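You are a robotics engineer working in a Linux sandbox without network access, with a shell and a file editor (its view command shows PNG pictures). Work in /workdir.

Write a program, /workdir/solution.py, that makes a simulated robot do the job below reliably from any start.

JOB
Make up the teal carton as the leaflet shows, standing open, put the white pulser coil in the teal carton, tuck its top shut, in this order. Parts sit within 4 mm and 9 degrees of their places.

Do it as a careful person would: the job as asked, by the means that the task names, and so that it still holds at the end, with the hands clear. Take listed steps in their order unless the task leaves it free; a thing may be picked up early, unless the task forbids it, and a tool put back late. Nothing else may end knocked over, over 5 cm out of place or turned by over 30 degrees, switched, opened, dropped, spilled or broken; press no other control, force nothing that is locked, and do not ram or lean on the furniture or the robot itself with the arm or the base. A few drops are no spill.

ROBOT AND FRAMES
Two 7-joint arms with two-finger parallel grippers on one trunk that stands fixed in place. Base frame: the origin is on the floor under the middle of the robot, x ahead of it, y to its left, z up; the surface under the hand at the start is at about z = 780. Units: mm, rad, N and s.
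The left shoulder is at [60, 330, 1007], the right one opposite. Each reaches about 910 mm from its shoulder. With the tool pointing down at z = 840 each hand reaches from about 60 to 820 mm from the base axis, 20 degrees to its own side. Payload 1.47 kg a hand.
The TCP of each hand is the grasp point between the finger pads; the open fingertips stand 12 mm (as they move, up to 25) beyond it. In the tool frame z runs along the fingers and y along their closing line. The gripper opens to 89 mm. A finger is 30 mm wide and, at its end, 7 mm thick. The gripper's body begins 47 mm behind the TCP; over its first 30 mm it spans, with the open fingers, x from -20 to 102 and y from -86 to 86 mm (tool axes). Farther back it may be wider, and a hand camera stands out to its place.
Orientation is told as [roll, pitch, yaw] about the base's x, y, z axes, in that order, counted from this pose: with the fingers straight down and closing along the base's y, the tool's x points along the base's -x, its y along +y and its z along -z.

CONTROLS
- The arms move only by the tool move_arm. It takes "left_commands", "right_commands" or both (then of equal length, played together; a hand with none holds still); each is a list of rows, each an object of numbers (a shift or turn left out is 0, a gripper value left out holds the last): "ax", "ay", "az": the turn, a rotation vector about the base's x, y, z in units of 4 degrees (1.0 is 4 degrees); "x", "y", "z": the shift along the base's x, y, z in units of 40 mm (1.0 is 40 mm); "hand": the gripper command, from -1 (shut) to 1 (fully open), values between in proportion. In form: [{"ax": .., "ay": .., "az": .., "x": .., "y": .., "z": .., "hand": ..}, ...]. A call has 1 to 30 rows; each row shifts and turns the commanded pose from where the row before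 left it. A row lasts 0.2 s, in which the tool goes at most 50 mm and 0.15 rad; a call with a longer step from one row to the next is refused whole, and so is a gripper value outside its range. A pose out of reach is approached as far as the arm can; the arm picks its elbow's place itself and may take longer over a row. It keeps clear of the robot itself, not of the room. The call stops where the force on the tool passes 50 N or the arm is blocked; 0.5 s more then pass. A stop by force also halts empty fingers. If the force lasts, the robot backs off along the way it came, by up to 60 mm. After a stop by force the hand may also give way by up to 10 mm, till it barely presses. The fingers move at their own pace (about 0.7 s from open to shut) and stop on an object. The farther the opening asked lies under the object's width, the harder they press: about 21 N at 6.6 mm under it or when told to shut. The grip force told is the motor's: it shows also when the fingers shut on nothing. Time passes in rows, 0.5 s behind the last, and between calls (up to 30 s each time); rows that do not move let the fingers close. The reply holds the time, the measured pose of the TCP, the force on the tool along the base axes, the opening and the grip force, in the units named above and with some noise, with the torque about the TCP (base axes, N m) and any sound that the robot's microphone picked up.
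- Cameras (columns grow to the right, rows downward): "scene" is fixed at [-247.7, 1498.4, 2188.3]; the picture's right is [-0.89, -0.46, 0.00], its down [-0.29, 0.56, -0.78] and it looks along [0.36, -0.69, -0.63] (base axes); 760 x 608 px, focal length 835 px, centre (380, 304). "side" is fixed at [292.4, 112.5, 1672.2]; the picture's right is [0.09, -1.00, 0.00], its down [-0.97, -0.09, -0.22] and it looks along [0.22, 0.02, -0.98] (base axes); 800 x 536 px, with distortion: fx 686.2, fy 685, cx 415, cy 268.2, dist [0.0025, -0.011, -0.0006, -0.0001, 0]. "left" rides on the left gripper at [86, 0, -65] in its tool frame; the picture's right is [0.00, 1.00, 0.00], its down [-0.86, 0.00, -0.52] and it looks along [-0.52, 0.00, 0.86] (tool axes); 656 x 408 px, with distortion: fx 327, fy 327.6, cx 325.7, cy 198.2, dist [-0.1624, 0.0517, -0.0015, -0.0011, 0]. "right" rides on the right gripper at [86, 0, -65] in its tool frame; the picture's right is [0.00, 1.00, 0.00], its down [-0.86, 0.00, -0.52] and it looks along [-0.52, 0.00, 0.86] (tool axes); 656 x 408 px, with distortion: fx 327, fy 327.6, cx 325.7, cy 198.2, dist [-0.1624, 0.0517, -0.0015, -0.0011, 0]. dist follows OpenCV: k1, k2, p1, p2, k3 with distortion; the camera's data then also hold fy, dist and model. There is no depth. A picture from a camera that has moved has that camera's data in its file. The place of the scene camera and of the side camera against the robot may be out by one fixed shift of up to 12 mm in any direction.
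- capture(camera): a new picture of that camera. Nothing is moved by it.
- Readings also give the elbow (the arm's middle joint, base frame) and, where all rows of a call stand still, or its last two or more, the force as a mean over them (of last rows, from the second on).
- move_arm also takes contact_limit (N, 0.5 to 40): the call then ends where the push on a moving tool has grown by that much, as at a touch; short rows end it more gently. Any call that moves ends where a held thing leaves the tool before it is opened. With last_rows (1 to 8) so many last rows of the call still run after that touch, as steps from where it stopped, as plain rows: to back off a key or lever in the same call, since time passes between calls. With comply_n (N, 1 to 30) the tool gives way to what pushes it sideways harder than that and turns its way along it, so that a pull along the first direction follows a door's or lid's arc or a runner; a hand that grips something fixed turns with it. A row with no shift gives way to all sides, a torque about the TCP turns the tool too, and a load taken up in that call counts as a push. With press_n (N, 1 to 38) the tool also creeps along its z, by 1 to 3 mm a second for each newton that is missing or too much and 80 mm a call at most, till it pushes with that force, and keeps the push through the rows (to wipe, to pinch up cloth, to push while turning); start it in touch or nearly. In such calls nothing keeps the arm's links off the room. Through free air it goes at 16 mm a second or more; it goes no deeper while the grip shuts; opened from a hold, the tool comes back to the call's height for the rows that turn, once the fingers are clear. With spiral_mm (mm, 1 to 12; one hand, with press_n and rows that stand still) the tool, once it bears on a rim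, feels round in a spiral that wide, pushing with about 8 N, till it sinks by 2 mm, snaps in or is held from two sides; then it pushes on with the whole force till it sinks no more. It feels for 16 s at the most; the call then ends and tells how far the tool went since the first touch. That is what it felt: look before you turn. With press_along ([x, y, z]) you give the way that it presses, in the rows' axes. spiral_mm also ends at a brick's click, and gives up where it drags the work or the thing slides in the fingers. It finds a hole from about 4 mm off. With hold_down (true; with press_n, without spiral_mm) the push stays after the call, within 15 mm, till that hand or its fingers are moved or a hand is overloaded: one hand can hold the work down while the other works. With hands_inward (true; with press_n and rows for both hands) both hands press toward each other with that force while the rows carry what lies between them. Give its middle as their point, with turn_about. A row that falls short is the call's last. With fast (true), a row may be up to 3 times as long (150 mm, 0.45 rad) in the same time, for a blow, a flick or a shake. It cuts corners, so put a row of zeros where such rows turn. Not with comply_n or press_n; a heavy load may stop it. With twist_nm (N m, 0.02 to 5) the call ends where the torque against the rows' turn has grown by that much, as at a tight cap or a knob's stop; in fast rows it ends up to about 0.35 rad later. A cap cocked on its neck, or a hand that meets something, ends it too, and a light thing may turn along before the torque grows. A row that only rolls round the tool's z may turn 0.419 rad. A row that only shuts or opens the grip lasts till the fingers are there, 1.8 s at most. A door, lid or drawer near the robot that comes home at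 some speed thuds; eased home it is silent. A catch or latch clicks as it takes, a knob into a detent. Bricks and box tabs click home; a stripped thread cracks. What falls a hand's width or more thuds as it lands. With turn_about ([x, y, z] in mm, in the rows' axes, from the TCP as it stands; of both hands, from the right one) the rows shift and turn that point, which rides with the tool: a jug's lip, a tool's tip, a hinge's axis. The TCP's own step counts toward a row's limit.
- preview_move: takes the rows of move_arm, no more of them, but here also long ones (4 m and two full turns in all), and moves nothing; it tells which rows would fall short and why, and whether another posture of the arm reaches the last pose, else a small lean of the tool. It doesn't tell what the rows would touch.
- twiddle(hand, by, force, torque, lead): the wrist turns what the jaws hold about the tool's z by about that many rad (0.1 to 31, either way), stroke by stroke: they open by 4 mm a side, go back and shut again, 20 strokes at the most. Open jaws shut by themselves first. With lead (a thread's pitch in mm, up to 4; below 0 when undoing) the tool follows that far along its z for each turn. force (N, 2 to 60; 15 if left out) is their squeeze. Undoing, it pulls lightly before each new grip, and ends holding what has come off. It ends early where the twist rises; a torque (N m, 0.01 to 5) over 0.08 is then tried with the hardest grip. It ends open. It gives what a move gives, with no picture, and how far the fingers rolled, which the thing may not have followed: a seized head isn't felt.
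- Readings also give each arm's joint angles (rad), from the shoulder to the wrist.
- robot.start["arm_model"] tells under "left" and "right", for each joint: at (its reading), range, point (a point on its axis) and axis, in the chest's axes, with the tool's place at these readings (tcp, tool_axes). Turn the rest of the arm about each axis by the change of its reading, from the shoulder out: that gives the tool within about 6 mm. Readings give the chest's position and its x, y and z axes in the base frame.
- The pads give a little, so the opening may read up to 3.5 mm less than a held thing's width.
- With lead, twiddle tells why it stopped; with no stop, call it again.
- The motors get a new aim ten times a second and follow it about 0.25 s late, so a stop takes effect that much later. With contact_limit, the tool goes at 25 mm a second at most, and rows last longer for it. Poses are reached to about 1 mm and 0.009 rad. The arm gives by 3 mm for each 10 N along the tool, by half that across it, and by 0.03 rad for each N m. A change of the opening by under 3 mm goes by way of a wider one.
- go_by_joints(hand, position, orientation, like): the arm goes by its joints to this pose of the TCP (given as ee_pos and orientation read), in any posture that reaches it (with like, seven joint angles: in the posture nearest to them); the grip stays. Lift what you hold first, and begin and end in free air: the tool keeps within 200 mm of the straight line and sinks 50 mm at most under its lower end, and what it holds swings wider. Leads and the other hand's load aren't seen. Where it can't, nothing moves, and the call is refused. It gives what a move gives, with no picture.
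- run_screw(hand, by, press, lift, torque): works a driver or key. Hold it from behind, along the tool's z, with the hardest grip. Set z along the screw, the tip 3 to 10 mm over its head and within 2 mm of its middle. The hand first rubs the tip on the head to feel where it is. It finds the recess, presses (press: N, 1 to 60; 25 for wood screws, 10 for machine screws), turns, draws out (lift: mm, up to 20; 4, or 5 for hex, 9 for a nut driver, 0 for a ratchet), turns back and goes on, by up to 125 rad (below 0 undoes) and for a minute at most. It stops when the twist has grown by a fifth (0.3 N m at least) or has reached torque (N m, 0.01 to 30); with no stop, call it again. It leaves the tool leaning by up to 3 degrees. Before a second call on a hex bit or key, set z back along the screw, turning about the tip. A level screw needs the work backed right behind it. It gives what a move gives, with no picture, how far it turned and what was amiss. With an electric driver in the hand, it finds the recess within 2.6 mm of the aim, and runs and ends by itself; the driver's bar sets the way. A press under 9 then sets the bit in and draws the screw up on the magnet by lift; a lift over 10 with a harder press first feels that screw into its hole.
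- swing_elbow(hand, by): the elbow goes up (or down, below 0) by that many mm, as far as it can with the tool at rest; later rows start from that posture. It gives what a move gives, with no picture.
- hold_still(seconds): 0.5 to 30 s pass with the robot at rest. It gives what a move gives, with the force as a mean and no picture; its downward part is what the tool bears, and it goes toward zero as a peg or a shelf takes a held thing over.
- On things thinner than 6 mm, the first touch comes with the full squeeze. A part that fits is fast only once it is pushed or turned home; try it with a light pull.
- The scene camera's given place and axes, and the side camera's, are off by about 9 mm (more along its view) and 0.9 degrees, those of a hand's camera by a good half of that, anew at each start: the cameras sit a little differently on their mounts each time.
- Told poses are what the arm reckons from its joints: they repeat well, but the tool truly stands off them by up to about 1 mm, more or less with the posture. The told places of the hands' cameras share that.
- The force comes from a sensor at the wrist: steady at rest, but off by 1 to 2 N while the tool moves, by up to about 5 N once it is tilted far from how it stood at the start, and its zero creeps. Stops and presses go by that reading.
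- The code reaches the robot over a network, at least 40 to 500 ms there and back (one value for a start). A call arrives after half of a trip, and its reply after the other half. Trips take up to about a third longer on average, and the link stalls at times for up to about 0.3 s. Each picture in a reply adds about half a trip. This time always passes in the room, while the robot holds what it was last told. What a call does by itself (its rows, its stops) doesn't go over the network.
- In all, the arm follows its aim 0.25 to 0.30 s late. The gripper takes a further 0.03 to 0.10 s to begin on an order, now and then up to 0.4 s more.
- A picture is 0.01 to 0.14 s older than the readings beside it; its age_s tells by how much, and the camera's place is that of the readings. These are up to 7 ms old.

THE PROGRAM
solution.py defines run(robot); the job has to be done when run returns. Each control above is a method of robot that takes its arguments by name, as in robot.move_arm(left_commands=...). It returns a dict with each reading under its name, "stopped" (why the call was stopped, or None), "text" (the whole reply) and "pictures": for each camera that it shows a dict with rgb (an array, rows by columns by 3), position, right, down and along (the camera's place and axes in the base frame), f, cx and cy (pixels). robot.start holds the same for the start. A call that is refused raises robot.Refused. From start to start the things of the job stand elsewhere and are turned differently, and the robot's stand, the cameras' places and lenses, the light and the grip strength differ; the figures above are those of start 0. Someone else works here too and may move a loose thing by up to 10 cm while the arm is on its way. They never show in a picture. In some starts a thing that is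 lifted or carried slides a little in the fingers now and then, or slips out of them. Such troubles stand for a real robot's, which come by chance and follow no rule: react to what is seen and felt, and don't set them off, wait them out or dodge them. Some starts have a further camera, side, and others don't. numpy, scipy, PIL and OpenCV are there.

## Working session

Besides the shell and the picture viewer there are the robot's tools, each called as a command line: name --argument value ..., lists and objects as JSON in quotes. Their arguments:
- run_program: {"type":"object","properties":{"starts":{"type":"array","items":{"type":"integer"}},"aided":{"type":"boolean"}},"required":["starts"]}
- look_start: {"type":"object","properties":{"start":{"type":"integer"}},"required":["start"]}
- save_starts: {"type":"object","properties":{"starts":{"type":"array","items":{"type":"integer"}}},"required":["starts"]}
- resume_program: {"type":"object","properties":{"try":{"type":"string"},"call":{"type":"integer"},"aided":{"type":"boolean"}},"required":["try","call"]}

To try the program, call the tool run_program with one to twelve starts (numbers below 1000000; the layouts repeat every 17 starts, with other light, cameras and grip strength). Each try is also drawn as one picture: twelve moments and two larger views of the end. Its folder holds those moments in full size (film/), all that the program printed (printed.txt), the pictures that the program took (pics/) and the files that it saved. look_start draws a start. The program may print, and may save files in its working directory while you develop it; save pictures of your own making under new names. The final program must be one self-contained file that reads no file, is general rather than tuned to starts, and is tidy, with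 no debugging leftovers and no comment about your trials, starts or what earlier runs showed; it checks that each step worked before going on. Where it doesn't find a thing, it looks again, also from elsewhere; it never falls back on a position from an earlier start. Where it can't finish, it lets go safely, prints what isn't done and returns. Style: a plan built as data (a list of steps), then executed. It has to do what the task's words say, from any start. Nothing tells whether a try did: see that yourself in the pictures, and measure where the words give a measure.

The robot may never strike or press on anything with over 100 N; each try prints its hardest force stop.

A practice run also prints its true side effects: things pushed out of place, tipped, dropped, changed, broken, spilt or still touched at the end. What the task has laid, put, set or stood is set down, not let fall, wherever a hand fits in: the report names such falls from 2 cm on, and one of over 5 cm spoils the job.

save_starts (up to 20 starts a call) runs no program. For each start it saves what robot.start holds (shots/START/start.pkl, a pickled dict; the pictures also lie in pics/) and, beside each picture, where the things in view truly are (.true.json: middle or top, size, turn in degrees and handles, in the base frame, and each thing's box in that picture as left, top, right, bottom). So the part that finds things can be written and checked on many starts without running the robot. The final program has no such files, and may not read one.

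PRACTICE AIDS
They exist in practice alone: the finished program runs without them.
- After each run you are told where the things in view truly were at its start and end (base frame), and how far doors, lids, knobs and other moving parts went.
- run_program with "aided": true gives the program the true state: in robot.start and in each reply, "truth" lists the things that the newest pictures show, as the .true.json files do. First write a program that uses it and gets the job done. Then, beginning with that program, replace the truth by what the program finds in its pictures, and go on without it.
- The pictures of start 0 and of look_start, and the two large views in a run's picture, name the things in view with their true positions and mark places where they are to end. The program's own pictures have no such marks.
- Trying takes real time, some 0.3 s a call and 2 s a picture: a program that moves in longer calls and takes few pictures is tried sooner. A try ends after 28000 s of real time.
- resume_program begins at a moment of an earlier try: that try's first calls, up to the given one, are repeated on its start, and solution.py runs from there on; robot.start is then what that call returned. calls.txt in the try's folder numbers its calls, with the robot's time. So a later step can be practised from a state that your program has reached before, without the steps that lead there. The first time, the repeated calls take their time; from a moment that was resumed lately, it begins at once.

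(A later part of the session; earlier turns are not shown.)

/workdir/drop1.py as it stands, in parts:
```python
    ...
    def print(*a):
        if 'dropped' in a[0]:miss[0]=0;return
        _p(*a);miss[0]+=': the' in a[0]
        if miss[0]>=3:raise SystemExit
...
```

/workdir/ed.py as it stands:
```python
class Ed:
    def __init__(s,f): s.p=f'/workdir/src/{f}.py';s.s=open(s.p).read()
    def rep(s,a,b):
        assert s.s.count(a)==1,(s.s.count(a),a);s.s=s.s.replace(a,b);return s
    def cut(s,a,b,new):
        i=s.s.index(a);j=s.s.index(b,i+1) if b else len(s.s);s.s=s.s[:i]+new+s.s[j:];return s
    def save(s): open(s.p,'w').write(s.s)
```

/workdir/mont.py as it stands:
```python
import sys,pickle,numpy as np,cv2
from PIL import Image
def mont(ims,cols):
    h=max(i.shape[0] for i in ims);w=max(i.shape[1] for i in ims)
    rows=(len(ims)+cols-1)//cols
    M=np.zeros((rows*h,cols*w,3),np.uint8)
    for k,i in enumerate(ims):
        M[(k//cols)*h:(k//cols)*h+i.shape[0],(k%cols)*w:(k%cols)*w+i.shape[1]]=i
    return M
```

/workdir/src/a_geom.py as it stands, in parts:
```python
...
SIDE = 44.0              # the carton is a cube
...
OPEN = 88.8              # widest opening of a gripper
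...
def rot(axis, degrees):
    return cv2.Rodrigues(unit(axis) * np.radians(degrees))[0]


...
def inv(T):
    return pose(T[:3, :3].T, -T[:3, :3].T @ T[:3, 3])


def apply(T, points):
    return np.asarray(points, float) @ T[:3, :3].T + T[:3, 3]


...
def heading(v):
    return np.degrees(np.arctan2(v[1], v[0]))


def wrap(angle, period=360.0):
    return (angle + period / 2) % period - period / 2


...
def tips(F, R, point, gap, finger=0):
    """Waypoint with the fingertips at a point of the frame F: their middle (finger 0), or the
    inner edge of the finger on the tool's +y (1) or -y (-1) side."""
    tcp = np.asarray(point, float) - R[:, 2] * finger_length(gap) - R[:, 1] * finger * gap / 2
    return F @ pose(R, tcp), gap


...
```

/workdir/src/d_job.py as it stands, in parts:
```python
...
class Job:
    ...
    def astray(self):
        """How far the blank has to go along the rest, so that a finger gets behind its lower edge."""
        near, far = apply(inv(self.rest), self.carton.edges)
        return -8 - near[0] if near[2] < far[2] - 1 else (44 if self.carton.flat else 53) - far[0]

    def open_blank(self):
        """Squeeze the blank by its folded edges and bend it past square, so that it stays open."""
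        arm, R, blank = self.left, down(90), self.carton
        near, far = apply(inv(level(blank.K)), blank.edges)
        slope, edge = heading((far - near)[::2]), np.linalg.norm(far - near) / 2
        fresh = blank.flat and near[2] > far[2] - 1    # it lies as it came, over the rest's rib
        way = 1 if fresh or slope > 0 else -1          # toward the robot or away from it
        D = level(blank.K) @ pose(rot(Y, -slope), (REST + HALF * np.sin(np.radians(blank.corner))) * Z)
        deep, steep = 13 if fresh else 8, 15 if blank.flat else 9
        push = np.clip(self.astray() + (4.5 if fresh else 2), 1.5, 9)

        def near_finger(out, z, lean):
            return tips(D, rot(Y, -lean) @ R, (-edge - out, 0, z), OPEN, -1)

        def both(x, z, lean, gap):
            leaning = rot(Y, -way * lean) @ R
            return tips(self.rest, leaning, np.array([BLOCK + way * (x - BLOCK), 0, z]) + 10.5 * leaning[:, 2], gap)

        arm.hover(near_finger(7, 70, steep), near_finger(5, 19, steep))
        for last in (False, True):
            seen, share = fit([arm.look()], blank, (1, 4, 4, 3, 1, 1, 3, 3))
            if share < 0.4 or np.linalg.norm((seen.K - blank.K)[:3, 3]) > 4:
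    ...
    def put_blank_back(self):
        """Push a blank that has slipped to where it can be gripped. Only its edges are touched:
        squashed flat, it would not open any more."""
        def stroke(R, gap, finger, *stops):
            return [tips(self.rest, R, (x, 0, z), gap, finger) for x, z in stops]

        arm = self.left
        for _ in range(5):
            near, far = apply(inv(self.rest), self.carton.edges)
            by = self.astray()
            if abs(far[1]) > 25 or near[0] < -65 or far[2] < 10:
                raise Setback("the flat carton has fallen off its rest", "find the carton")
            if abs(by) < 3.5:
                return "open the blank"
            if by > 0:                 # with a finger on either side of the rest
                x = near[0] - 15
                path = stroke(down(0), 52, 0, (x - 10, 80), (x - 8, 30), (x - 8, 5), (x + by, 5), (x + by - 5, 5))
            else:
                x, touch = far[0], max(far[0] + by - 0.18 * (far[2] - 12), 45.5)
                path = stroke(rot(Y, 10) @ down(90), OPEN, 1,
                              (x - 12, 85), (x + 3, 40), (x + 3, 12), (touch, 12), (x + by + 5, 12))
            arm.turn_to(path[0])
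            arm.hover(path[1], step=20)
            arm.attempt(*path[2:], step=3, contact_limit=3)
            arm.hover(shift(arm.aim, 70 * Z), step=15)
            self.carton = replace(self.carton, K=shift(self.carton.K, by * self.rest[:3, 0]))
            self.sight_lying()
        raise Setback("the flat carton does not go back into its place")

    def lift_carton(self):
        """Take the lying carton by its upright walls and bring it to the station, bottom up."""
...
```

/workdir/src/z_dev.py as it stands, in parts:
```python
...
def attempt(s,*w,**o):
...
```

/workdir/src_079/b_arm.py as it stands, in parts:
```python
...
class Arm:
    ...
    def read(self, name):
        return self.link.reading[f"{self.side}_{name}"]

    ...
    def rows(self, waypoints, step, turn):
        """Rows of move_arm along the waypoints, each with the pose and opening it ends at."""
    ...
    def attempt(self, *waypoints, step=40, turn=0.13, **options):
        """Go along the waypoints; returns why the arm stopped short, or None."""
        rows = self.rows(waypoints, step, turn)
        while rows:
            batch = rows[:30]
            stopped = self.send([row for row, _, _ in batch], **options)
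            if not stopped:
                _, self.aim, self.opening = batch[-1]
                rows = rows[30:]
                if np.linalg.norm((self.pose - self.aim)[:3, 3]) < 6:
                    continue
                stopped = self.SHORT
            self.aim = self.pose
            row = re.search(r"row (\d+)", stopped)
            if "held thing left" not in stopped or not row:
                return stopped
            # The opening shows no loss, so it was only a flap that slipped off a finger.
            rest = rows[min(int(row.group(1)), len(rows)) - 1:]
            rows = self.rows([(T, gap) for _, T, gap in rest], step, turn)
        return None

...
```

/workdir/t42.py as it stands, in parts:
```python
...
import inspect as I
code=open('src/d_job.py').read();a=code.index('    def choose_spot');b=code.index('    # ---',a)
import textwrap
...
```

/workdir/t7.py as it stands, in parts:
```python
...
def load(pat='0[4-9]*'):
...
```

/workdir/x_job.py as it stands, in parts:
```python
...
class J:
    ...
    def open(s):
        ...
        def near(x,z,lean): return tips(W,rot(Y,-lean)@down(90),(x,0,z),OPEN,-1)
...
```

```bash
cd /workdir && cat t47.py; cat probe7.py; cat mk.py; cat src/z_dev.py; cat runs/087*/printed.txt 2>/dev/null | tail -40; ls runs | tail -5
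```

```text
from vt import *
r=glob.glob(f'runs/{sys.argv[1]}*')[0];rest=pickle.load(open(sorted(glob.glob(r+'/state_*lift_carton.pkl'))[0],'rb'))[2]['rest']
for c,tag,n,k,o in pickle.load(open(r+'/log.pkl','rb')):
    if int(sys.argv[2])<=c<=int(sys.argv[3]) and n=='move_arm' and tag=='open_blank':
        T=inv(rest)@pose(Rotation.from_euler('xyz',o['left_orientation']).as_matrix()@down(180),o['left_ee_pos']);g=o['left_finger_gap']
        print(c,apply(T,[(0,-g/2,finger_length(g)),(0,g/2,finger_length(g))])[:,::2].ravel(),'gap',g,o['left_grip_force'],np.array(o['left_contact_force'])[::2],(o['stopped'] or '')[11:50],o.get('dev',''))


def hook():
    i=[s.name for s in PLAN].index("square the carton")
    def stop(job):raise SystemExit
    PLAN[i]=PLAN[i]._replace(action=stop)
#!/usr/bin/env python3
# mk.py [final] [OPT=val ...] [resume=RUN:tag]
import sys,glob,base64,zlib,pickle,numpy as np
s=''.join(open(f'src/{f}.py').read() for f in('a_geom','b_arm','c_see','d_job','e_plan'))
if 'final' not in sys.argv:
    x=open('x_job.py').read();opts=''
    for a in sys.argv[1:]:
        k,v=a.split('=',1)
        if k=='resume':
            run,tag=v.split(':');f=sorted(glob.glob(f'runs/{run}*/state_*{tag}.pkl'))[0];d=pickle.load(open(f,'rb'))
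            t=d[2].get('table')
            if t:
                for n in('to_edge','to_tall'):t[n]=np.minimum(t[n],130).round().astype(np.float32)
            opts+=f'STATE={base64.b64encode(zlib.compress(pickle.dumps(d),9))!r}\n';print(f,'call',d[0])
        elif k=='extra':s+=open(v).read()
        else:opts+=f'{k}={v!r}\n' if k=='STOP' else f'{k}={v}\n'
    s+=open('src/z_dev.py').read().replace('#PARTS',x[x.index('SHORT='):x.index('def holder_grip')]).replace('#OPTIONS',opts)
compile(s,'s','exec');open('solution.py','w').write(s)


# ======== dev overlay
import pickle,base64,sys
np.set_printoptions(precision=1,suppress=True,linewidth=170)
#PARTS
LOG=[]
DEV=dict(calls=0,tag='',n=0,truth=None,line='',job=None)
def err(K,T): D=inv(T)@K;return np.r_[D[:3,3],np.degrees(rotvec(D[:3,:3]))]
def note(*a): DEV['line']+=' '+' '.join(f'{x:.1f}' if isinstance(x,float) else str(x) for x in a)
class Spy:
    def __init__(s,robot): s.r=robot;s.start=robot.start;s.Refused=robot.Refused
    def __getattr__(s,n):
        def f(**k):
            DEV['calls']+=1;o=getattr(s.r,n)(**k)
            if n=='capture':
                j=DEV['job'];DEV['truth']=o.get('truth');DEV['n']+=1
                pickle.dump(dict(pic=o['pictures'][k['camera']],truth=o.get('truth'),left=j.left.pose,right=j.right.pose,side=k['camera'],gaps=(j.left.gap,j.right.gap),mount=getattr(j,k['camera']).mount.copy(),carton=j.carton and vars(j.carton)),open(f"d_{DEV['calls']:04d}_{DEV['tag']}.pkl",'wb'))
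            elif o.get('stopped') and 'held thing' not in o['stopped'] and DEV['tag']!='stand':note('<'+o['stopped'][:60]+'>')
            if n=='move_arm' and np.linalg.norm(o['right_moment'])>.25 and np.linalg.norm(o['right_contact_force'])>2.5 and DEV['tag'] not in('push_flaps','survey'):note(f"M{np.linalg.norm(o['right_moment']):.2f}@{DEV['calls']}")
            if n=='move_arm' and o.get('truth'):DEV['truth']=o['truth']
            LOG.append((DEV['calls'],DEV['tag'],n,k,{a:b for a,b in o.items() if a not in('pictures','truth')}))
            if DEV['tag']=='open_blank' and o.get('truth') and trueC(o['truth']):T=trueC(o['truth']);LOG[-1][4]['dev']='S%.0f %s'%(T.corner,apply(inv(DEV['job'].rest),T.edges)[:,::2].ravel().round())
            return o
        return f
def angles(end,keys='L T D1 D2',f='.0f'):
    p=parts(DEV['truth']);return '/'.join(f"{p[end[0].upper()+k]['now']:{f}}" if end[0].upper()+k in p else '-' for k in keys.split())
_fit=fit
def fit(views,carton,doubt,calibrate=None,reach=16):
    c,q=_fit(views,carton,doubt,calibrate,reach);p=parts(DEV['truth']);K=true_pose(p)
    if VERBOSE and reach!=5 and K is not None:note(f'q{q:.2f}',err(c.K,K).round(1).tolist().__str__().replace(' ',''),f"S{c.corner:.0f}/{p['S']['now'] if 'S' in p else -1:.0f}")
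    elif reach!=5 and DEV['tag'] not in('lift_carton','find_carton','put_blank_back') and (q<.55 or K is not None and c.corner>30 and abs(err(c.K,K)[:3]).max()>3.5):note(f'q{q:.2f}',err(c.K,K).round(0).astype(int) if K is not None else '')
    return c,q
def trueC(tr):
    p=parts(tr);K=true_pose(p);g=lambda k:p[k]['now'] if k in p else 0
    return None if K is None else Carton(K,p['S']['now'] if 'S' in p else 90,(g('TL'),g('TT'),(g('TD1')+g('TD2'))/2),(g('BL'),g('BT'),(g('BD1')+g('BD2'))/2))
def judge(name,f):
    def g(*a):
        c,q=f(*a);T=trueC(DEV['truth'])
        if T and (name=='locate' or T.quarter or q<.6 or abs(err(c.K,T.K)).max()>4):note(f"{name} {q:.2f} k{'U' if T.upright else T.quarter} S{T.corner:.0f} tilt{np.degrees(np.arcsin(T.K[2,1])):.0f}",str(err(c.K,T.K).round().astype(int).tolist()).replace(' ',''))
        if name=='locate' and PEEK and T and np.linalg.norm((T.K[:3,3]-a[2])[:2])<60:return replace(c,K=T.K,corner=T.corner),1
        return c,q
    return g
locate,refit=judge('locate',locate),judge('refit',refit)
_in=Job.inspect
def inspect(s,end,*a):
    r=_in(s,end,*a);T=trueC(DEV['truth'])
    if T and INSPECT:note('E'+str(err(s.E,T.K@ENDS[end])[:3].round(1).tolist()).replace(' ',''),'off'+str(err(s.held,T.K)[:4].round().astype(int).tolist()).replace(' ',''))
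    return r
Job.inspect=inspect;INSPECT=0
def wrap_step(step):
    def action(job,*a):
        DEV['tag']=step.action.__name__+''.join(x[0] for x in a)
        pickle.dump((DEV['calls'],step.name,{k:(vars(v) if k in('carton','table') and v else v) for k,v in vars(job).items() if k not in('link','left','right','views')},[{k:(tuple(v) if k=='load' and v else v) for k,v in vars(x).items() if k!='link'} for x in(job.left,job.right)]),open(f"state_{DEV['calls']:04d}_{DEV['tag']}.pkl",'wb'))
        c0=DEV['calls']
        try:
            r=step.action(job,*a);n=step.action.__name__
            if n=='survey':note('spot',job.spot[:2,3],round(heading(job.spot[:3,0])),'mount',job.right.mount[:3])
            pass
            if n=='tuck':note('>',angles(a[0],f='.1f'))
            if n in('put_coil','finish','pick_coil','survey') and 'coil' in parts(DEV['truth']):
                c=parts(DEV['truth'])['coil'];K=true_pose(parts(DEV['truth']))
                if n=='put_coil' and K is not None:note('in K',apply(inv(K),c['centre']),wrap(c['yaw']-heading(K[:3,0]),90).round(),c['tilt'],'seen',apply(inv(K),job.coil[:3,3])[[0,2]],angles('top'))
                elif n!='finish':note('coil err',job.coil[:2,3]-c['centre'][:2])
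            return r
        finally:
            if DEV['line']:print(f"{c0} {DEV['tag']}:{DEV['line']}");DEV['line']=''
            if STOP==DEV['tag']:raise SystemExit
    return step._replace(action=action)
_ce=cut_edges
def cut_edges(v,E):
    a=_ce(v,E);note(f"{a[1]:.0f}({angles(DEV['tag'][-1],'T')})");return a
_sl=Job.sight_lid
def sight_lid(s,end,*v):
    a=_sl(s,end,*v);note(f"lid{getattr(s.carton,end)[0]:.0f}({angles(end,'L')})");return a
Job.sight_lid=sight_lid
_sf=Job.sight_folds
def sight_folds(s,end):
    a=_sf(s,end);t=angles(end,'L T')
    if '-'==t[-1] or t[:2]=='-/' or abs(np.array(a)-np.array(t.split('/'),float)).max()>9 or a[1]<50:note('saw %.0f/%.0f'%a,'true',t)
    return a
Job.sight_folds=sight_folds
_aim=Job.aim_tuck
def aim_tuck(s,end):
    note('['+angles(end));r=_aim(s,end);note(angles(end,'L T','.1f')+']');return r
Job.aim_tuck=aim_tuck
_ly=Job.sight_lying
def sight_lying(s):
    _ly(s);T=trueC(DEV['truth'])
    if T and T.corner<60:note('edges',*[apply(inv(s.rest),c.edges)[:,::2].round().astype(int).tolist().__str__().replace(' ','')+'S%.0f'%c.corner for c in(s.carton,T)])
Job.sight_lying=sight_lying
_att=Arm.attempt
def attempt(s,*w,**o):
    r=_att(s,*w,**o)
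    if DEV['tag']=='open_blank' and s.opening==37 and VERBOSE==0 and PEEK==2:
        s.look();T=trueC(DEV['truth']);rest=DEV['job'].rest
        if T:
            sl=rot(Y,T.corner)@Z;P=apply(T.K,[HALF*(sl+Z),-HALF*(sl+Z),HALF*(sl-Z)]);Q=apply(inv(s.pose),P)
            note(f'S{T.corner:.0f} gap{s.gap:.0f} depth far/near',(finger_length(s.gap)-Q[:2,2]).round(),'C',apply(inv(rest),P[2])[[0,2]])
    if r=='it fell short':
        T=w[-1][0] if isinstance(w[-1],tuple) else w[-1];note('short',T[:3,3].round(),round(heading(T[:3,0])),(s.pose-T)[:3,3].round(),np.array(s.read('joint angles')))
    return r
Arm.attempt=attempt
VERBOSE,PEEK,STOP,STATE,DONE=0,0,'',None,0
#OPTIONS
if 'hook' in globals():hook()
PLAN=[wrap_step(s) for s in PLAN];REMEDIES=[wrap_step(s) for s in REMEDIES]
def run(robot):
    resumed=STATE and robot.start['clock']>0
    if resumed:robot.start.setdefault('pictures',{})
    job=DEV['job']=Job(Spy(robot));plan=PLAN;DEV['truth']=robot.start.get('truth')
    if resumed:
        DEV['calls'],name,state,arms=pickle.loads(__import__('zlib').decompress(base64.b64decode(STATE)))
        names=[s.name for s in PLAN];i=names.index(name) if name in names else DONE
        plan=[Step('resume',lambda job:name)]+[s._replace(action=lambda *a:None) if s.lasting and k<i else s for k,s in enumerate(PLAN)]
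        for k,v in state.items():
            if k=='carton' and v:v=Carton(**v)
            if k=='table' and v:t=TableMap.__new__(TableMap);vars(t).update(v);v=t
            setattr(job,k,v)
        for a,d in zip((job.left,job.right),arms):vars(a).update(d);a.load=None if not a.load else CARTON if a.side=='left' else COIL
    try:execute(job,plan,REMEDIES)
    except SystemExit:pass
    finally:pickle.dump(LOG,open('log.pkl','wb'))
    print('calls',DEV['calls'],'t',round(job.link.reading['clock']))
41 lift_carton: edges [[-4,17],[81,32]]S24 [[-3,17],[82,32]]S21
lift the carton: the carton has folded flat again
47 put_blank_back: edges [[-7,17],[77,35]]S27 [[-7,17],[77,35]]S25
65 lift_carton: refit 0.72 k3 S32 tilt0 [0,0,0,0,1,0] edges [[-4,40],[77,16]]S32 [[-4,40],[77,17]]S32
lift the carton: the carton has folded flat again
71 put_blank_back: refit 0.69 k3 S33 tilt-0 [1,-1,0,0,1,0] edges [[-26,41],[54,16]]S33 [[-27,41],[54,17]]S33
90 lift_carton: refit 0.69 k3 S102 tilt0 [0,0,0,0,1,0]
calls 99 t 163
083_start43
084_start43
085_start43
086_start43
087_start43
```

```bash
cd /workdir && cp -r src src_087 && python3 - <<'E'
from ed import Ed
Ed('d_job').rep('''            halves = np.radians(np.linspace(max(blank.corner + 12, 44), 130, 8)) / 2
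            arm.attempt(*[both(36 - 17 * np.sin(half), 19 + 40 * np.sin(half), 22, 2 * SIDE * np.cos(half))
                          for half in halves], step=2.5, turn=0.05)''','''            halves = np.linspace(blank.corner + 2, 130, 12) / 2
            sines, widths = np.sin(np.radians(halves)), 2 * SIDE * np.cos(np.radians(halves))
            arm.attempt(*[both(37 - 18 * sine, 18 + 41 * sine, min(half, 22), max(width - 3, 37))
                          for half, sine, width in zip(halves, sines, widths)], step=2.5, turn=0.05)''').save()
E
ls runs/087*/state_*; ./mk.py resume=087:open_blank extra=probe7.py
```

```text
runs/087_start43/state_0041_lift_carton.pkl
runs/087_start43/state_0047_put_blank_back.pkl
runs/087_start43/state_0055_open_blank.pkl
runs/087_start43/state_0065_lift_carton.pkl
runs/087_start43/state_0071_put_blank_back.pkl
runs/087_start43/state_0079_open_blank.pkl
runs/087_start43/state_0090_lift_carton.pkl
runs/087_start43/state_0099_stop.pkl
runs/087_start43/state_0055_open_blank.pkl call 55
```

resume_program --try "087_start43" --call 55 --aided true

```text
start 43: the program ran to its end; ended at 121 s after 19 calls; force stops 0; side effects: teal carton is still touched; teal carton  back is still touched; picture: runs/088_start43/film.png
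truly, at the start (base frame, mm): white pulser coil middle [530.0, 56.0, 790.0], turned 94.0 degrees; teal carton top [571.0, 212.0, 819.0], turned 171.0 degrees; back box flap middle [565.0, -194.0, 915.0], turned to -18.0 degrees (shut 90.0, open -18.0); left box flap middle [456.0, -280.0, 912.0], turned to -18.0 degrees (shut 90.0, open -18.0); sealed carton middle [495.0, -233.0, 850.0], turned 0.0 degrees; sealed carton middle [542.0, -233.0, 850.0], turned 0.0 degrees; sealed carton middle [588.0, -233.0, 850.0], turned 0.0 degrees; sealed carton middle [495.0, -280.0, 850.0], turned 0.0 degrees; sealed carton middle [542.0, -280.0, 850.0], turned 0.0 degrees; top tuck middle [542.0, 311.0, 802.0], turned to 0.0 degrees (shut 90.0, open 0.0); sealed carton middle [635.0, -233.0, 850.0], turned 0.0 degrees; top lid middle [538.0, 283.0, 802.0], turned to 0.0 degrees (shut 90.0, open 0.0); sealed carton middle [588.0, -280.0, 850.0], turned 0.0 degrees; carton panel middle [531.0, 239.0, 802.0], turned to 6.0 degrees (shut 0.0, open 90.0); sealed carton middle [495.0, -326.0, 850.0], turned 0.0 degrees; side panel middle [531.0, 239.0, 799.0], turned to 6.0 degrees (shut 0.0, open 90.0)
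truly, at the end (base frame, mm): teal carton middle [541.0, 36.0, 950.0], turned -67.0 degrees; white pulser coil middle [530.0, 56.0, 790.0], turned 94.0 degrees; teal carton top [520.0, 27.0, 971.0], turned -67.0 degrees; carton panel middle [511.0, 48.0, 950.0], turned to 90.1 degrees (shut 0.0, open 90.0); carton panel middle [500.0, 18.0, 951.0], turned to 90.0 degrees (shut 0.0, open 90.0); top far-side dust flap middle [510.0, 47.0, 918.0], turned to 0.0 degrees (shut 90.0, open 0.0); bottom far-side dust flap middle [513.0, 48.0, 983.0], turned to 0.0 degrees (shut 90.0, open 0.0); side panel middle [529.0, 6.0, 951.0], turned to 90.1 degrees (shut 0.0, open 90.0); top label-side dust flap middle [530.0, 6.0, 918.0], turned to -0.0 degrees (shut 90.0, open 0.0); top lid middle [500.0, 18.0, 906.0], turned to 1.2 degrees (shut 90.0, open 0.0); bottom label-side dust flap middle [528.0, 6.0, 983.0], turned to -0.0 degrees (shut 90.0, open 0.0); bottom lid middle [541.0, 36.0, 995.0], turned to -0.9 degrees (shut 90.0, open 0.0); top tuck middle [500.0, 18.0, 879.0], turned to 0.0 degrees (shut 90.0, open 0.0); bottom tuck middle [542.0, 37.0, 1022.0], turned to -0.0 degrees (shut 90.0, open 0.0); left box flap middle [456.0, -280.0, 912.0], turned to -18.0 degrees (shut 90.0, open -18.0); carton leaflet middle [744.0, 62.0, 913.0], turned -92.0 degrees
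truly, parts that move: back box flap turns from 90 (shut) to -18 (open) degrees: -18 at the start, -18 to -18 on the way, -18 at the end; left box flap turns from 90 (shut) to -18 (open) degrees: -18 at the start, -18 to -18 on the way, -18 at the end; top tuck turns from 90 (shut) to 0 (open) degrees: 0 at the start, 0 to 0 on the way, 0 at the end; top lid turns from 90 (shut) to 0 (open) degrees: 0 at the start, 0 to 1.3 on the way, 1.2 at the end; carton panel turns from 0 (shut) to 90 (open) degrees: 6 at the start, 6 to 6 on the way, 6 at the end; side panel turns from 0 (shut) to 90 (open) degrees: 6 at the start, 6 to 132.7 on the way, 90.1 at the end; carton panel turns from 0 (shut) to 90 (open) degrees: 20.6 at the start, 20.6 to 20.6 on the way, 20.6 at the end; carton panel turns from 0 (shut) to 90 (open) degrees: 20.6 at the start, 20.6 to 20.6 on the way, 20.6 at the end
calls 74 t 121
```

```bash
cd /workdir && python3 t47.py 088 54 66; ./mk.py resume=087:0079_open_blank extra=probe7.py
```

```text
56 [-14.3  35.6  68.7  67.6] gap 88.9 0.1 [0.4 0.3]  S25 [-7. 17. 77. 35.]
58 [-8.3  8.5 74.3 40.4] gap 88.5 0.1 [1.1 1.2]  S26 [-7. 17. 77. 36.]
60 [-4.1  9.9 82.7 29. ] gap 88.9 0.0 [0.3 0. ]  S28 [-5. 17. 78. 38.]
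61 [ 7.8 38.7 40.4 51.8] gap 35.1 0.2 [ 0.1 -0.1]  S133 [ 6. 45. 34. 67.]
63 [-25.2  33.2  50.5  33.4] gap 75.7 0.0 [ 0.3 -0.2]  S102 [10. 17. 45. 60.]
65 [-25.5  77.7  50.2  77.9] gap 75.7 0.1 [ 0.2 -0.5]  S100 [ 9. 17. 45. 60.]
runs/087_start43/state_0079_open_blank.pkl call 79
```

resume_program --try "087_start43" --call 79 --aided true

```text
start 43: the program ran to its end; ended at 198 s after 47 calls; force stops 0; side effects: none; picture: runs/089_start43/film.png
truly, at the start (base frame, mm): white pulser coil middle [530.0, 56.0, 790.0], turned 94.0 degrees; teal carton top [571.0, 212.0, 819.0], turned 171.0 degrees; back box flap middle [565.0, -194.0, 915.0], turned to -18.0 degrees (shut 90.0, open -18.0); left box flap middle [456.0, -280.0, 912.0], turned to -18.0 degrees (shut 90.0, open -18.0); sealed carton middle [495.0, -233.0, 850.0], turned 0.0 degrees; sealed carton middle [542.0, -233.0, 850.0], turned 0.0 degrees; sealed carton middle [588.0, -233.0, 850.0], turned 0.0 degrees; sealed carton middle [495.0, -280.0, 850.0], turned 0.0 degrees; sealed carton middle [542.0, -280.0, 850.0], turned 0.0 degrees; top tuck middle [542.0, 311.0, 802.0], turned to 0.0 degrees (shut 90.0, open 0.0); sealed carton middle [635.0, -233.0, 850.0], turned 0.0 degrees; top lid middle [538.0, 283.0, 802.0], turned to 0.0 degrees (shut 90.0, open 0.0); sealed carton middle [588.0, -280.0, 850.0], turned 0.0 degrees; carton panel middle [531.0, 239.0, 802.0], turned to 6.0 degrees (shut 0.0, open 90.0); sealed carton middle [495.0, -326.0, 850.0], turned 0.0 degrees; side panel middle [531.0, 239.0, 799.0], turned to 6.0 degrees (shut 0.0, open 90.0)
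truly, at the end (base frame, mm): teal carton middle [605.0, 227.0, 808.0], turned 169.0 degrees; white pulser coil middle [530.0, 56.0, 790.0], turned 94.0 degrees; teal carton top [589.0, 209.0, 827.0], turned 169.0 degrees; carton panel middle [601.0, 228.0, 821.0], turned to 32.9 degrees (shut 0.0, open 90.0); carton panel middle [562.0, 236.0, 809.0], turned to 32.9 degrees (shut 0.0, open 90.0); top far-side dust flap middle [607.0, 260.0, 821.0], turned to 0.0 degrees (shut 90.0, open 0.0); bottom far-side dust flap middle [596.0, 196.0, 821.0], turned to 0.0 degrees (shut 90.0, open 0.0); top lid middle [571.0, 279.0, 808.0], turned to 2.8 degrees (shut 90.0, open 0.0); side panel middle [565.0, 235.0, 796.0], turned to 32.9 degrees (shut 0.0, open 90.0); bottom label-side dust flap middle [558.0, 204.0, 796.0], turned to -0.1 degrees (shut 90.0, open 0.0); bottom lid middle [597.0, 183.0, 808.0], turned to -1.4 degrees (shut 90.0, open 0.0); top tuck middle [577.0, 306.0, 807.0], turned to 0.1 degrees (shut 90.0, open 0.0); blank rest middle [555.0, 236.0, 789.0], turned -99.0 degrees; bottom tuck middle [592.0, 156.0, 807.0], turned to -0.0 degrees (shut 90.0, open 0.0); left box flap middle [456.0, -280.0, 912.0], turned to -18.0 degrees (shut 90.0, open -18.0); front box flap middle [565.0, -366.0, 915.0], turned to -18.0 degrees (shut 90.0, open -18.0)
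truly, parts that move: back box flap turns from 90 (shut) to -18 (open) degrees: -18 at the start, -18 to -18 on the way, -18 at the end; left box flap turns from 90 (shut) to -18 (open) degrees: -18 at the start, -18 to -18 on the way, -18 at the end; top tuck turns from 90 (shut) to 0 (open) degrees: 0 at the start, 0 to 0.1 on the way, 0.1 at the end; top lid turns from 90 (shut) to 0 (open) degrees: 0 at the start, 0 to 2.8 on the way, 2.8 at the end; carton panel turns from 0 (shut) to 90 (open) degrees: 6 at the start, 6 to 6 on the way, 6 at the end; side panel turns from 0 (shut) to 90 (open) degrees: 6 at the start, 6 to 61.1 on the way, 32.9 at the end; carton panel turns from 0 (shut) to 90 (open) degrees: 24.7 at the start, 24.7 to 25.3 on the way, 25.3 at the end; bottom far-side dust flap turns from 90 (shut) to 0 (open) degrees: 0 at the start, 0 to 0 on the way, 0 at the end
90 lift_carton: edges [[-26,17],[53,43]]S38 [[-26,17],[53,43]]S37
lift the carton: the carton has folded flat again
96 put_blank_back: edges [[-9,17],[71,40]]S35 [[-9,17],[71,41]]S33
104 open_blank: <stopped in row 6 (left hand): the force on the tool changed >
open the blank: the left arm stopped: stopped in row 6 (left hand): the force on the tool changed by as much as was asked; the commanded pose now lies on the row's line, as far along as the tool got
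109 open_blank: <stopped in row 6 (left hand): the force on the tool changed >
open the blank: the left arm stopped: stopped in row 6 (left hand): the force on the tool changed by as much as was asked; the commanded pose now lies on the row's line, as far along as the tool got
114 open_blank: <stopped in row 6 (left hand): the force on the tool changed >
open the blank: the left arm stopped: stopped in row 6 (left hand): the force on the tool changed by as much as was asked; the commanded pose now lies on the row's line, as far along as the tool got
119 open_blank: <stopped in row 6 (left hand): the force on the tool changed >
open the blank: the left arm stopped: stopped in row 6 (left hand): the force on the tool changed by as much as was asked; the commanded pose now lies on the row's line, as far along as the tool got
Not done: open the blank, lift the carton, square the carton, crease the bottom tuck, fold the bottom dust flaps, tuck the bottom shut, turn the carton over, crease the top tuck, lay the top lid back, widen the opening, stand the carton, pick up the coil, put the coil in, steady the carton, fold the top dust flaps, tuck the top shut, let go
calls 126 t 198
```

```bash
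cd /workdir && python3 t47.py 089 78 112; echo; python3 t47.py 087 78 90
```

```text
80 [-25.3  60.5  62.7  48.1] gap 88.9 0.1 [ 0.5 -0.1]  S33 [-27.  41.  54.  17.]
82 [-32.2  33.3  55.8  20.8] gap 88.9 0.1 [ 0.3 -0.6]  S33 [-27.  41.  54.  17.]
84 [-26.6  33.7  58.6   8.3] gap 88.9 0.0 [ 0.3 -0.4]  S34 [-24.  41.  57.  17.]
85 [-24.3  37.2  46.2   8.8] gap 76.0 0.2 [ 0.3 -0.5] row 6 (left hand): the held thing left  S61 [-19.  50.  53.  25.]
86 [ 4.6 52.3 38.3 38.8] gap 36.3 0.0 [ 0.1 -0.5]  S48 [-26.  14.  44.  53.]
88 [-5.9 34.1 70.5 34.2] gap 76.4 0.0 [ 0.4 -0.5]  S37 [-27.  17.  53.  43.]
90 [-5.6 78.  70.8 78.1] gap 76.4 0.0 [ 0.2 -0.8]  S37 [-27.  17.  53.  43.]
105 [-18.4  34.4  61.5  72.4] gap 88.5 0.1 [ 0.2 -0.2]  S33 [-9. 17. 71. 41.]
107 [-14.   17.7  66.   55.5] gap 88.5 0.1 [0.1 0.7] row 6 (left hand): the force on the too S33 [-9. 17. 72. 41.]
108 [-13.9  17.7  66.   55.7] gap 88.5 0.2 [0.4 0.6]  S33 [-9. 17. 72. 41.]
109 [-35.1  62.7  44.7 100.8] gap 88.5 0.0 [ 0.1 -0.2]  S33 [-9. 17. 72. 41.]
110 [-19.1  33.6  60.8  71.6] gap 88.5 0.0 [ 0.  -0.3]  S33 [-9. 17. 72. 41.]
112 [-13.1  17.8  66.8  55.6] gap 88.5 0.0 [0.5 0.5] row 6 (left hand): the force on the too S33 [-9. 17. 72. 41.]

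80 [-25.1  61.   62.9  48.6] gap 88.9 0.0 [ 0.3 -0.2]  S33 [-27.  41.  54.  17.]
82 [-32.1  33.1  55.9  20.6] gap 88.9 0.0 [ 0.3 -0.6]  S33 [-27.  41.  54.  17.]
84 [-27.2  32.6  57.9   7. ] gap 88.9 0.1 [ 0.4 -0.8]  S33 [-24.  41.  57.  17.]
85 [-22.5  40.2  47.6  11.7] gap 75.7 0.1 [ 0.1 -0.6] row 7 (left hand): the held thing left  S62 [-17.  53.  51.  22.]
86 [ 5.3 51.8 38.5 38.3] gap 35.9 0.3 [ 0.2 -0.7]  S133 [12. 67. 42. 47.]
88 [-5.9 33.7 70.5 33.6] gap 76.4 0.0 [ 0.2 -0.3]  S102 [ 7. 60. 42. 17.]
90 [-5.9 78.8 70.5 78.8] gap 76.4 0.0 [ 0.3 -0.6]  S102 [ 7. 60. 42. 17.]
```

```bash
cd /workdir && cat > t48.py <<'E'
from vt import *
r=glob.glob(f'runs/{sys.argv[1]}*')[0];rest=pickle.load(open(sorted(glob.glob(r+'/state_*lift_carton.pkl'))[0],'rb'))[2]['rest']
for f in sorted(glob.glob(r+'/d_*.pkl')):
    d=pickle.load(open(f,'rb'))
    for t in d['truth'] or []:
        if 'rest' in t['name']:print(f[-26:],apply(inv(rest),t['centre']),round(wrap(t['yaw']-heading(rest[:3,0]),90),1),t.get('size'))
E
python3 t48.py 089 | sed -n 1,16p; python3 t48.py 087 | sed -n 1,4p;  cat t27.py
```

```text
rt43/d_0081_open_blank.pkl [2.9 0.  9. ] -0.0 [44.0, 86.0, 19.0]
rt43/d_0083_open_blank.pkl [2.9 0.  9. ] -0.0 [44.0, 86.0, 19.0]
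t43/d_0092_lift_carton.pkl [2.8 1.  9. ] -0.0 [44.0, 86.0, 19.0]
t43/d_0094_lift_carton.pkl [2.8 1.  9. ] -0.0 [44.0, 86.0, 19.0]
/d_0102_put_blank_back.pkl [2.8 1.  9. ] -0.0 [44.0, 86.0, 19.0]
/d_0104_put_blank_back.pkl [2.8 1.  9. ] -0.0 [44.0, 86.0, 19.0]
rt43/d_0106_open_blank.pkl [2.8 1.  9. ] -0.0 [44.0, 86.0, 19.0]
rt43/d_0111_open_blank.pkl [2.8 1.  9. ] -0.0 [44.0, 86.0, 19.0]
rt43/d_0116_open_blank.pkl [2.8 1.  9. ] -0.0 [44.0, 86.0, 19.0]
rt43/d_0121_open_blank.pkl [2.8 1.  9. ] -0.0 [44.0, 86.0, 19.0]
t43/d_0043_lift_carton.pkl [3.9 0.2 9. ] -0.0 [44.0, 86.0, 19.0]
t43/d_0045_lift_carton.pkl [3.9 0.2 9. ] -0.0 [44.0, 86.0, 19.0]
/d_0053_put_blank_back.pkl [3.9 0.2 9. ] -0.0 [44.0, 86.0, 19.0]
/d_0055_put_blank_back.pkl [3.9 0.2 9. ] -0.0 [44.0, 86.0, 19.0]
from vt import *
ims=[];half=int(os.environ.get('H',150));sc=float(os.environ.get('S',1.5))
for a in sys.argv[1:]:
    run,ns=a.split(':')
    for n in ns.split(','):
        d=pickle.load(open(glob.glob(f'runs/{run}*/d_{int(n):04d}_*.pkl')[0],'rb'));v=V(d);T=trueC(d['truth']) or C(d)
        m=np.clip(v.project(T.K[:3,3]+(0,0,15)).round().astype(int),0,np.array(v.size)-1);im=cv2.copyMakeBorder(u8(v.rgb),half,half,half,half,0)
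        ims.append(label(cv2.resize(im[m[1]:m[1]+2*half,m[0]:m[0]+2*half],None,fx=sc,fy=sc,interpolation=cv2.INTER_CUBIC),f'{run[-2:]}:{n}'))
show(ims,min(len(ims),int(os.environ.get('C',3))))
```

```bash
cd /workdir && python3 - <<'E'
from vt import *
r=glob.glob('runs/089*')[0]
for c,tag,n,k,o in pickle.load(open(r+'/log.pkl','rb')):
    if c in(105,107,112):print(c,o['text'][:900],k.get('contact_limit'),len(k['left_commands']))
E
H=200 S=1.2 python3 t27.py 089:106,104
```

```text
105 clock: 174.0
left_ee_pos: [568.6, 234.8, 844.4]
left_orientation: [0.443, 0.0, -1.768]
left_contact_force: [0.2, -0.2, -0.2]
left_moment: [0.02, 0.01, 0.01]
left_finger_gap: 88.5
left_grip_force: 0.1
left_joint angles: [0.103, 0.164, 0.077, 2.435, -0.03, 0.101, 1.58]
left_elbow: [158.1, 316.0, 1288.1]
right_ee_pos: [399.8, -300.0, 1100.1]
right_orientation: [0.002, 0.0, -3.142]
right_contact_force: [-0.1, -0.2, 0.0]
right_moment: [0.03, -0.01, 0.0]
right_finger_gap: 88.9
right_grip_force: 0.0
right_joint angles: [0.059, -0.456, 0.023, 2.094, 0.007, 1.503, 0.079]
right_elbow: [-22.0, -333.8, 1293.0]
left joints allow a turn about the tool's z of: [5.585, -2.443]
chest position: [-0.1, -0.1, 1006.9]
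chest axes: [[1.0, 0.0, 0.0], [0.0, 1.0, 0.0], [0.0, 0.0, 1.0]] None 6
107 clock: 176.1
left_ee_pos: [573.0, 234.3, 827.6]
left_orientation: [0.442, 0.0, -1.768]
left_contact_force: [0.1, -0.1, 0.7]
left_moment: [0.03, 0.06, 0.01]
left_finger_gap: 88.5
left_grip_force: 0.1
left_joint angles: [0.115, 0.222, 0.061, 2.419, -0.042, 0.061, 1.588]
left_elbow: [174.1, 313.0, 1281.1]
right_ee_pos: [399.8, -300.1, 1100.1]
right_orientation: [0.002, -0.002, -3.142]
right_contact_force: [0.1, -0.1, 0.0]
right_moment: [0.02, 0.01, 0.0]
right_finger_gap: 88.9
right_grip_force: 0.1
right_joint angles: [0.059, -0.454, 0.023, 2.094, 0.009, 1.503, 0.079]
right_elbow: [-21.0, -333.9, 1292.9]
left joints allow a turn about the tool's z of: [5.585, -2.443]
chest position: [0.0, -0.1, 1006.9]
chest axes: [[1.0, 0.0, 0.0001], [0.0, 1.0, 0.0], [-0.0001, 0.0, 1.0]]
stopped in row 6 (left hand): the force on the tool changed by as much as was asked; the commanded pose now lies on the r 3 6
112 clock: 182.0
left_ee_pos: [573.7, 233.2, 827.7]
left_orientation: [0.442, 0.0, -1.768]
left_contact_force: [0.5, -0.3, 0.5]
left_moment: [0.03, 0.06, 0.01]
left_finger_gap: 88.5
left_grip_force: 0.0
left_joint angles: [0.12, 0.223, 0.058, 2.417, -0.044, 0.061, 1.59]
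left_elbow: [174.8, 313.1, 1280.9]
right_ee_pos: [399.9, -300.1, 1100.1]
right_orientation: [0.002, -0.002, -3.142]
right_contact_force: [0.1, -0.4, 0.1]
right_moment: [0.06, 0.02, -0.01]
right_finger_gap: 88.9
right_grip_force: 0.0
right_joint angles: [0.059, -0.454, 0.023, 2.094, 0.009, 1.503, 0.079]
right_elbow: [-21.0, -333.9, 1292.9]
left joints allow a turn about the tool's z of: [5.585, -2.443]
chest position: [0.0, -0.1, 1006.9]
chest axes: [[1.0, 0.0, 0.0], [0.0, 1.0, 0.0], [0.0, 0.0, 1.0]]
stopped in row 6 (left hand): the force on the tool changed by as much as was asked; the commanded pose now lies on the row's li 3 6
```

```bash
cd /workdir && python3 - <<'E'
from ed import Ed
e=Ed('d_job')
e.rep('return -8 - near[0] if','return -4 - near[0] if')
e.rep('''        push = np.clip(self.astray() + (4.5 if fresh else 2), 1.5, 9)

        def near_finger(out, z, lean):
            return tips(D, rot(Y, -lean) @ R, (-edge - out, 0, z), OPEN, -1)
''','''        side = -1 if fresh else way                    # the finger at the higher edge goes down first
        push = np.clip((4.5 if fresh else 2) - side * self.astray(), 1.5, 9)

        def first_finger(out, z, lean):
            return tips(D, rot(Y, side * lean) @ R, (side * (edge + out), 0, z), OPEN, side)
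''')
e.rep('if abs(by) < 3.5:','if abs(by) < 2.7:')
e.save()
s=open('src/d_job.py').read().replace('near_finger','first_finger');open('src/d_job.py','w').write(s)
Ed('b_arm').rep('''            rest = rows[min(int(row.group(1)), len(rows)) - 1:]
''','''            rest = rows[min(int(row.group(1)), len(rows)) - 1:]
            self.opening = rest[0][2]
''').save()
E
grep -n "def rows" -A 20 src/b_arm.py | head -5; ./mk.py resume=087:0079_open_blank extra=probe7.py
```

```text
59:    def rows(self, waypoints, step, turn):
60-        """Rows of move_arm along the waypoints, each with the pose and opening it ends at."""
61-        rows, T, gap = [], self.aim, self.opening
62-        for waypoint in waypoints:
63-            goal, goal_gap = waypoint if isinstance(waypoint, tuple) else (waypoint, gap)
runs/087_start43/state_0079_open_blank.pkl call 79
```

resume_program --try "087_start43" --call 79 --aided true

```text
start 43: the program ran to its end; ended at 247 s after 68 calls; force stops 0; side effects: teal carton  side is still touched; teal carton  flap a is still touched; teal carton  side b is still touched; teal carton  flap b is still touched; picture: runs/090_start43/film.png
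truly, at the start (base frame, mm): white pulser coil middle [530.0, 56.0, 790.0], turned 94.0 degrees; teal carton top [571.0, 212.0, 819.0], turned 171.0 degrees; back box flap middle [565.0, -194.0, 915.0], turned to -18.0 degrees (shut 90.0, open -18.0); left box flap middle [456.0, -280.0, 912.0], turned to -18.0 degrees (shut 90.0, open -18.0); sealed carton middle [495.0, -233.0, 850.0], turned 0.0 degrees; sealed carton middle [542.0, -233.0, 850.0], turned 0.0 degrees; sealed carton middle [588.0, -233.0, 850.0], turned 0.0 degrees; sealed carton middle [495.0, -280.0, 850.0], turned 0.0 degrees; sealed carton middle [542.0, -280.0, 850.0], turned 0.0 degrees; top tuck middle [542.0, 311.0, 802.0], turned to 0.0 degrees (shut 90.0, open 0.0); sealed carton middle [635.0, -233.0, 850.0], turned 0.0 degrees; top lid middle [538.0, 283.0, 802.0], turned to 0.0 degrees (shut 90.0, open 0.0); sealed carton middle [588.0, -280.0, 850.0], turned 0.0 degrees; carton panel middle [531.0, 239.0, 802.0], turned to 6.0 degrees (shut 0.0, open 90.0); sealed carton middle [495.0, -326.0, 850.0], turned 0.0 degrees; side panel middle [531.0, 239.0, 799.0], turned to 6.0 degrees (shut 0.0, open 90.0)
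truly, at the end (base frame, mm): teal carton middle [531.0, 7.0, 961.0], turned -157.0 degrees; white pulser coil middle [530.0, 56.0, 790.0], turned 94.0 degrees; teal carton top [522.0, 27.0, 981.0], turned -157.0 degrees; carton panel middle [513.0, 48.0, 961.0], turned to 90.1 degrees (shut 0.0, open 90.0); carton panel middle [543.0, 36.0, 961.0], turned to 90.1 degrees (shut 0.0, open 90.0); side panel middle [501.0, 18.0, 961.0], turned to 90.1 degrees (shut 0.0, open 90.0); top lid middle [514.0, 47.0, 916.0], turned to 4.4 degrees (shut 90.0, open 0.0); bottom label-side dust flap middle [501.0, 19.0, 993.0], turned to -0.1 degrees (shut 90.0, open 0.0); bottom far-side dust flap middle [543.0, 35.0, 993.0], turned to 0.0 degrees (shut 90.0, open 0.0); top tuck middle [515.0, 45.0, 889.0], turned to 0.2 degrees (shut 90.0, open 0.0); bottom lid middle [531.0, 5.0, 1005.0], turned to -2.1 degrees (shut 90.0, open 0.0); bottom tuck middle [532.0, 4.0, 1033.0], turned to -0.0 degrees (shut 90.0, open 0.0); left box flap middle [456.0, -280.0, 912.0], turned to -18.0 degrees (shut 90.0, open -18.0); carton leaflet middle [744.0, 62.0, 913.0], turned -92.0 degrees; back box flap middle [565.0, -194.0, 915.0], turned to -18.0 degrees (shut 90.0, open -18.0); blank rest middle [555.0, 235.0, 789.0], turned -99.0 degrees
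truly, parts that move: back box flap turns from 90 (shut) to -18 (open) degrees: -18 at the start, -18 to -18 on the way, -18 at the end; left box flap turns from 90 (shut) to -18 (open) degrees: -18 at the start, -18 to -18 on the way, -18 at the end; top tuck turns from 90 (shut) to 0 (open) degrees: 0 at the start, 0 to 0.2 on the way, 0.2 at the end; top lid turns from 90 (shut) to 0 (open) degrees: 0 at the start, 0 to 4.4 on the way, 4.4 at the end; carton panel turns from 0 (shut) to 90 (open) degrees: 6 at the start, 6 to 6 on the way, 6 at the end; side panel turns from 0 (shut) to 90 (open) degrees: 6 at the start, 6 to 129.9 on the way, 90.1 at the end; carton panel turns from 0 (shut) to 90 (open) degrees: 33.3 at the start, 33.3 to 33.3 on the way, 33.3 at the end; carton panel turns from 0 (shut) to 90 (open) degrees: 33.3 at the start, 33.3 to 33.3 on the way, 33.3 at the end
89 lift_carton: edges [[-27,18],[53,43]]S38 [[-27,17],[53,43]]S36
lift the carton: the carton has folded flat again
95 put_blank_back: edges [[-5,17],[76,40]]S34 [[-4,17],[76,41]]S33
113 lift_carton: refit 0.72 k3 S31 tilt0 [0,0,-1,1,1,0] edges [[-4,40],[77,17]]S31 [[-4,39],[78,17]]S31
lift the carton: the carton has folded flat again
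119 put_blank_back: refit 0.69 k3 S33 tilt-0 [1,0,0,0,0,0] edges [[-26,40],[54,16]]S33 [[-27,41],[54,17]]S33
138 lift_carton: refit 0.68 k3 S98 tilt-0 [1,0,1,0,0,0]
calls 147 t 247
```

```bash
cd /workdir && python3 t47.py 090 78 140
```

```text
80 [-25.1  60.7  62.9  48.2] gap 88.9 0.0 [ 0.5 -0.1]  S33 [-27.  41.  54.  17.]
82 [-32.2  33.5  55.8  20.9] gap 88.9 0.1 [ 0.3 -0.4]  S33 [-27.  41.  54.  17.]
84 [-26.6  33.5  58.6   8.1] gap 88.9 0.1 [ 0.4 -0.4]  S34 [-24.  42.  57.  17.]
85 [ 4.  51.8 38.1 38.1] gap 36.7 0.0 [ 0.2 -0.7]  S45 [-26.  13.  44.  54.]
87 [-5.6 33.8 70.1 33.8] gap 75.7 0.0 [ 0.3 -0.4]  S36 [-27.  17.  53.  43.]
89 [-5.6 78.6 70.1 78.8] gap 75.7 0.1 [ 0.1 -0.7]  S36 [-27.  17.  53.  43.]
104 [-11.7  48.3  76.   59.4] gap 88.5 0.1 [ 0.1 -0.4]  S33 [-4. 17. 76. 41.]
106 [-6.3 22.4 81.4 33.6] gap 88.5 0.1 [ 0.3 -0.3]  S33 [-4. 17. 76. 41.]
108 [-8.5  8.4 76.6 32.4] gap 88.5 0.0 [ 0.2 -0.7]  S32 [-7. 17. 74. 40.]
109 [ 7.8 39.3 41.8 53.1] gap 36.7 0.0 [ 0.2 -0.6]  S39 [ 4. 50. 78. 12.]
111 [-24.6  34.1  51.8  34.1] gap 76.4 0.0 [ 0.2 -0.5]  S31 [-4. 39. 78. 17.]
113 [-25.3  78.6  51.1  78.6] gap 76.4 0.2 [ 0.1 -0.4]  S31 [-4. 39. 78. 17.]
128 [-24.8  61.1  63.3  48.7] gap 88.9 0.1 [0.5 0. ]  S33 [-27.  41.  54.  17.]
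130 [-33.1  33.4  55.   21.6] gap 88.9 0.1 [ 0.4 -0.4]  S33 [-27.  41.  54.  17.]
132 [-28.6  32.4  56.7   7.4] gap 88.9 0.0 [ 0.4 -0.3]  S33 [-25.  41.  56.  17.]
133 [-25.9  34.4  46.6   6.9] gap 77.6 0.5 [ 0.7 -0.4] row 5 (left hand): the held thing left  S56 [-19.  53.  50.  17.]
134 [ 4.7 52.6 37.6 39.4] gap 35.5 0.1 [ 0.3 -0.5]  S130 [12. 68. 38. 41.]
136 [-6.9 33.9 69.1 34.3] gap 76.0 0.0 [ 0.4 -0.4]  S98 [ 0. 61. 38. 17.]
138 [-6.3 78.2 69.7 78.8] gap 76.0 0.1 [ 0.4 -0.4]  S98 [ 0. 61. 38. 17.]
```

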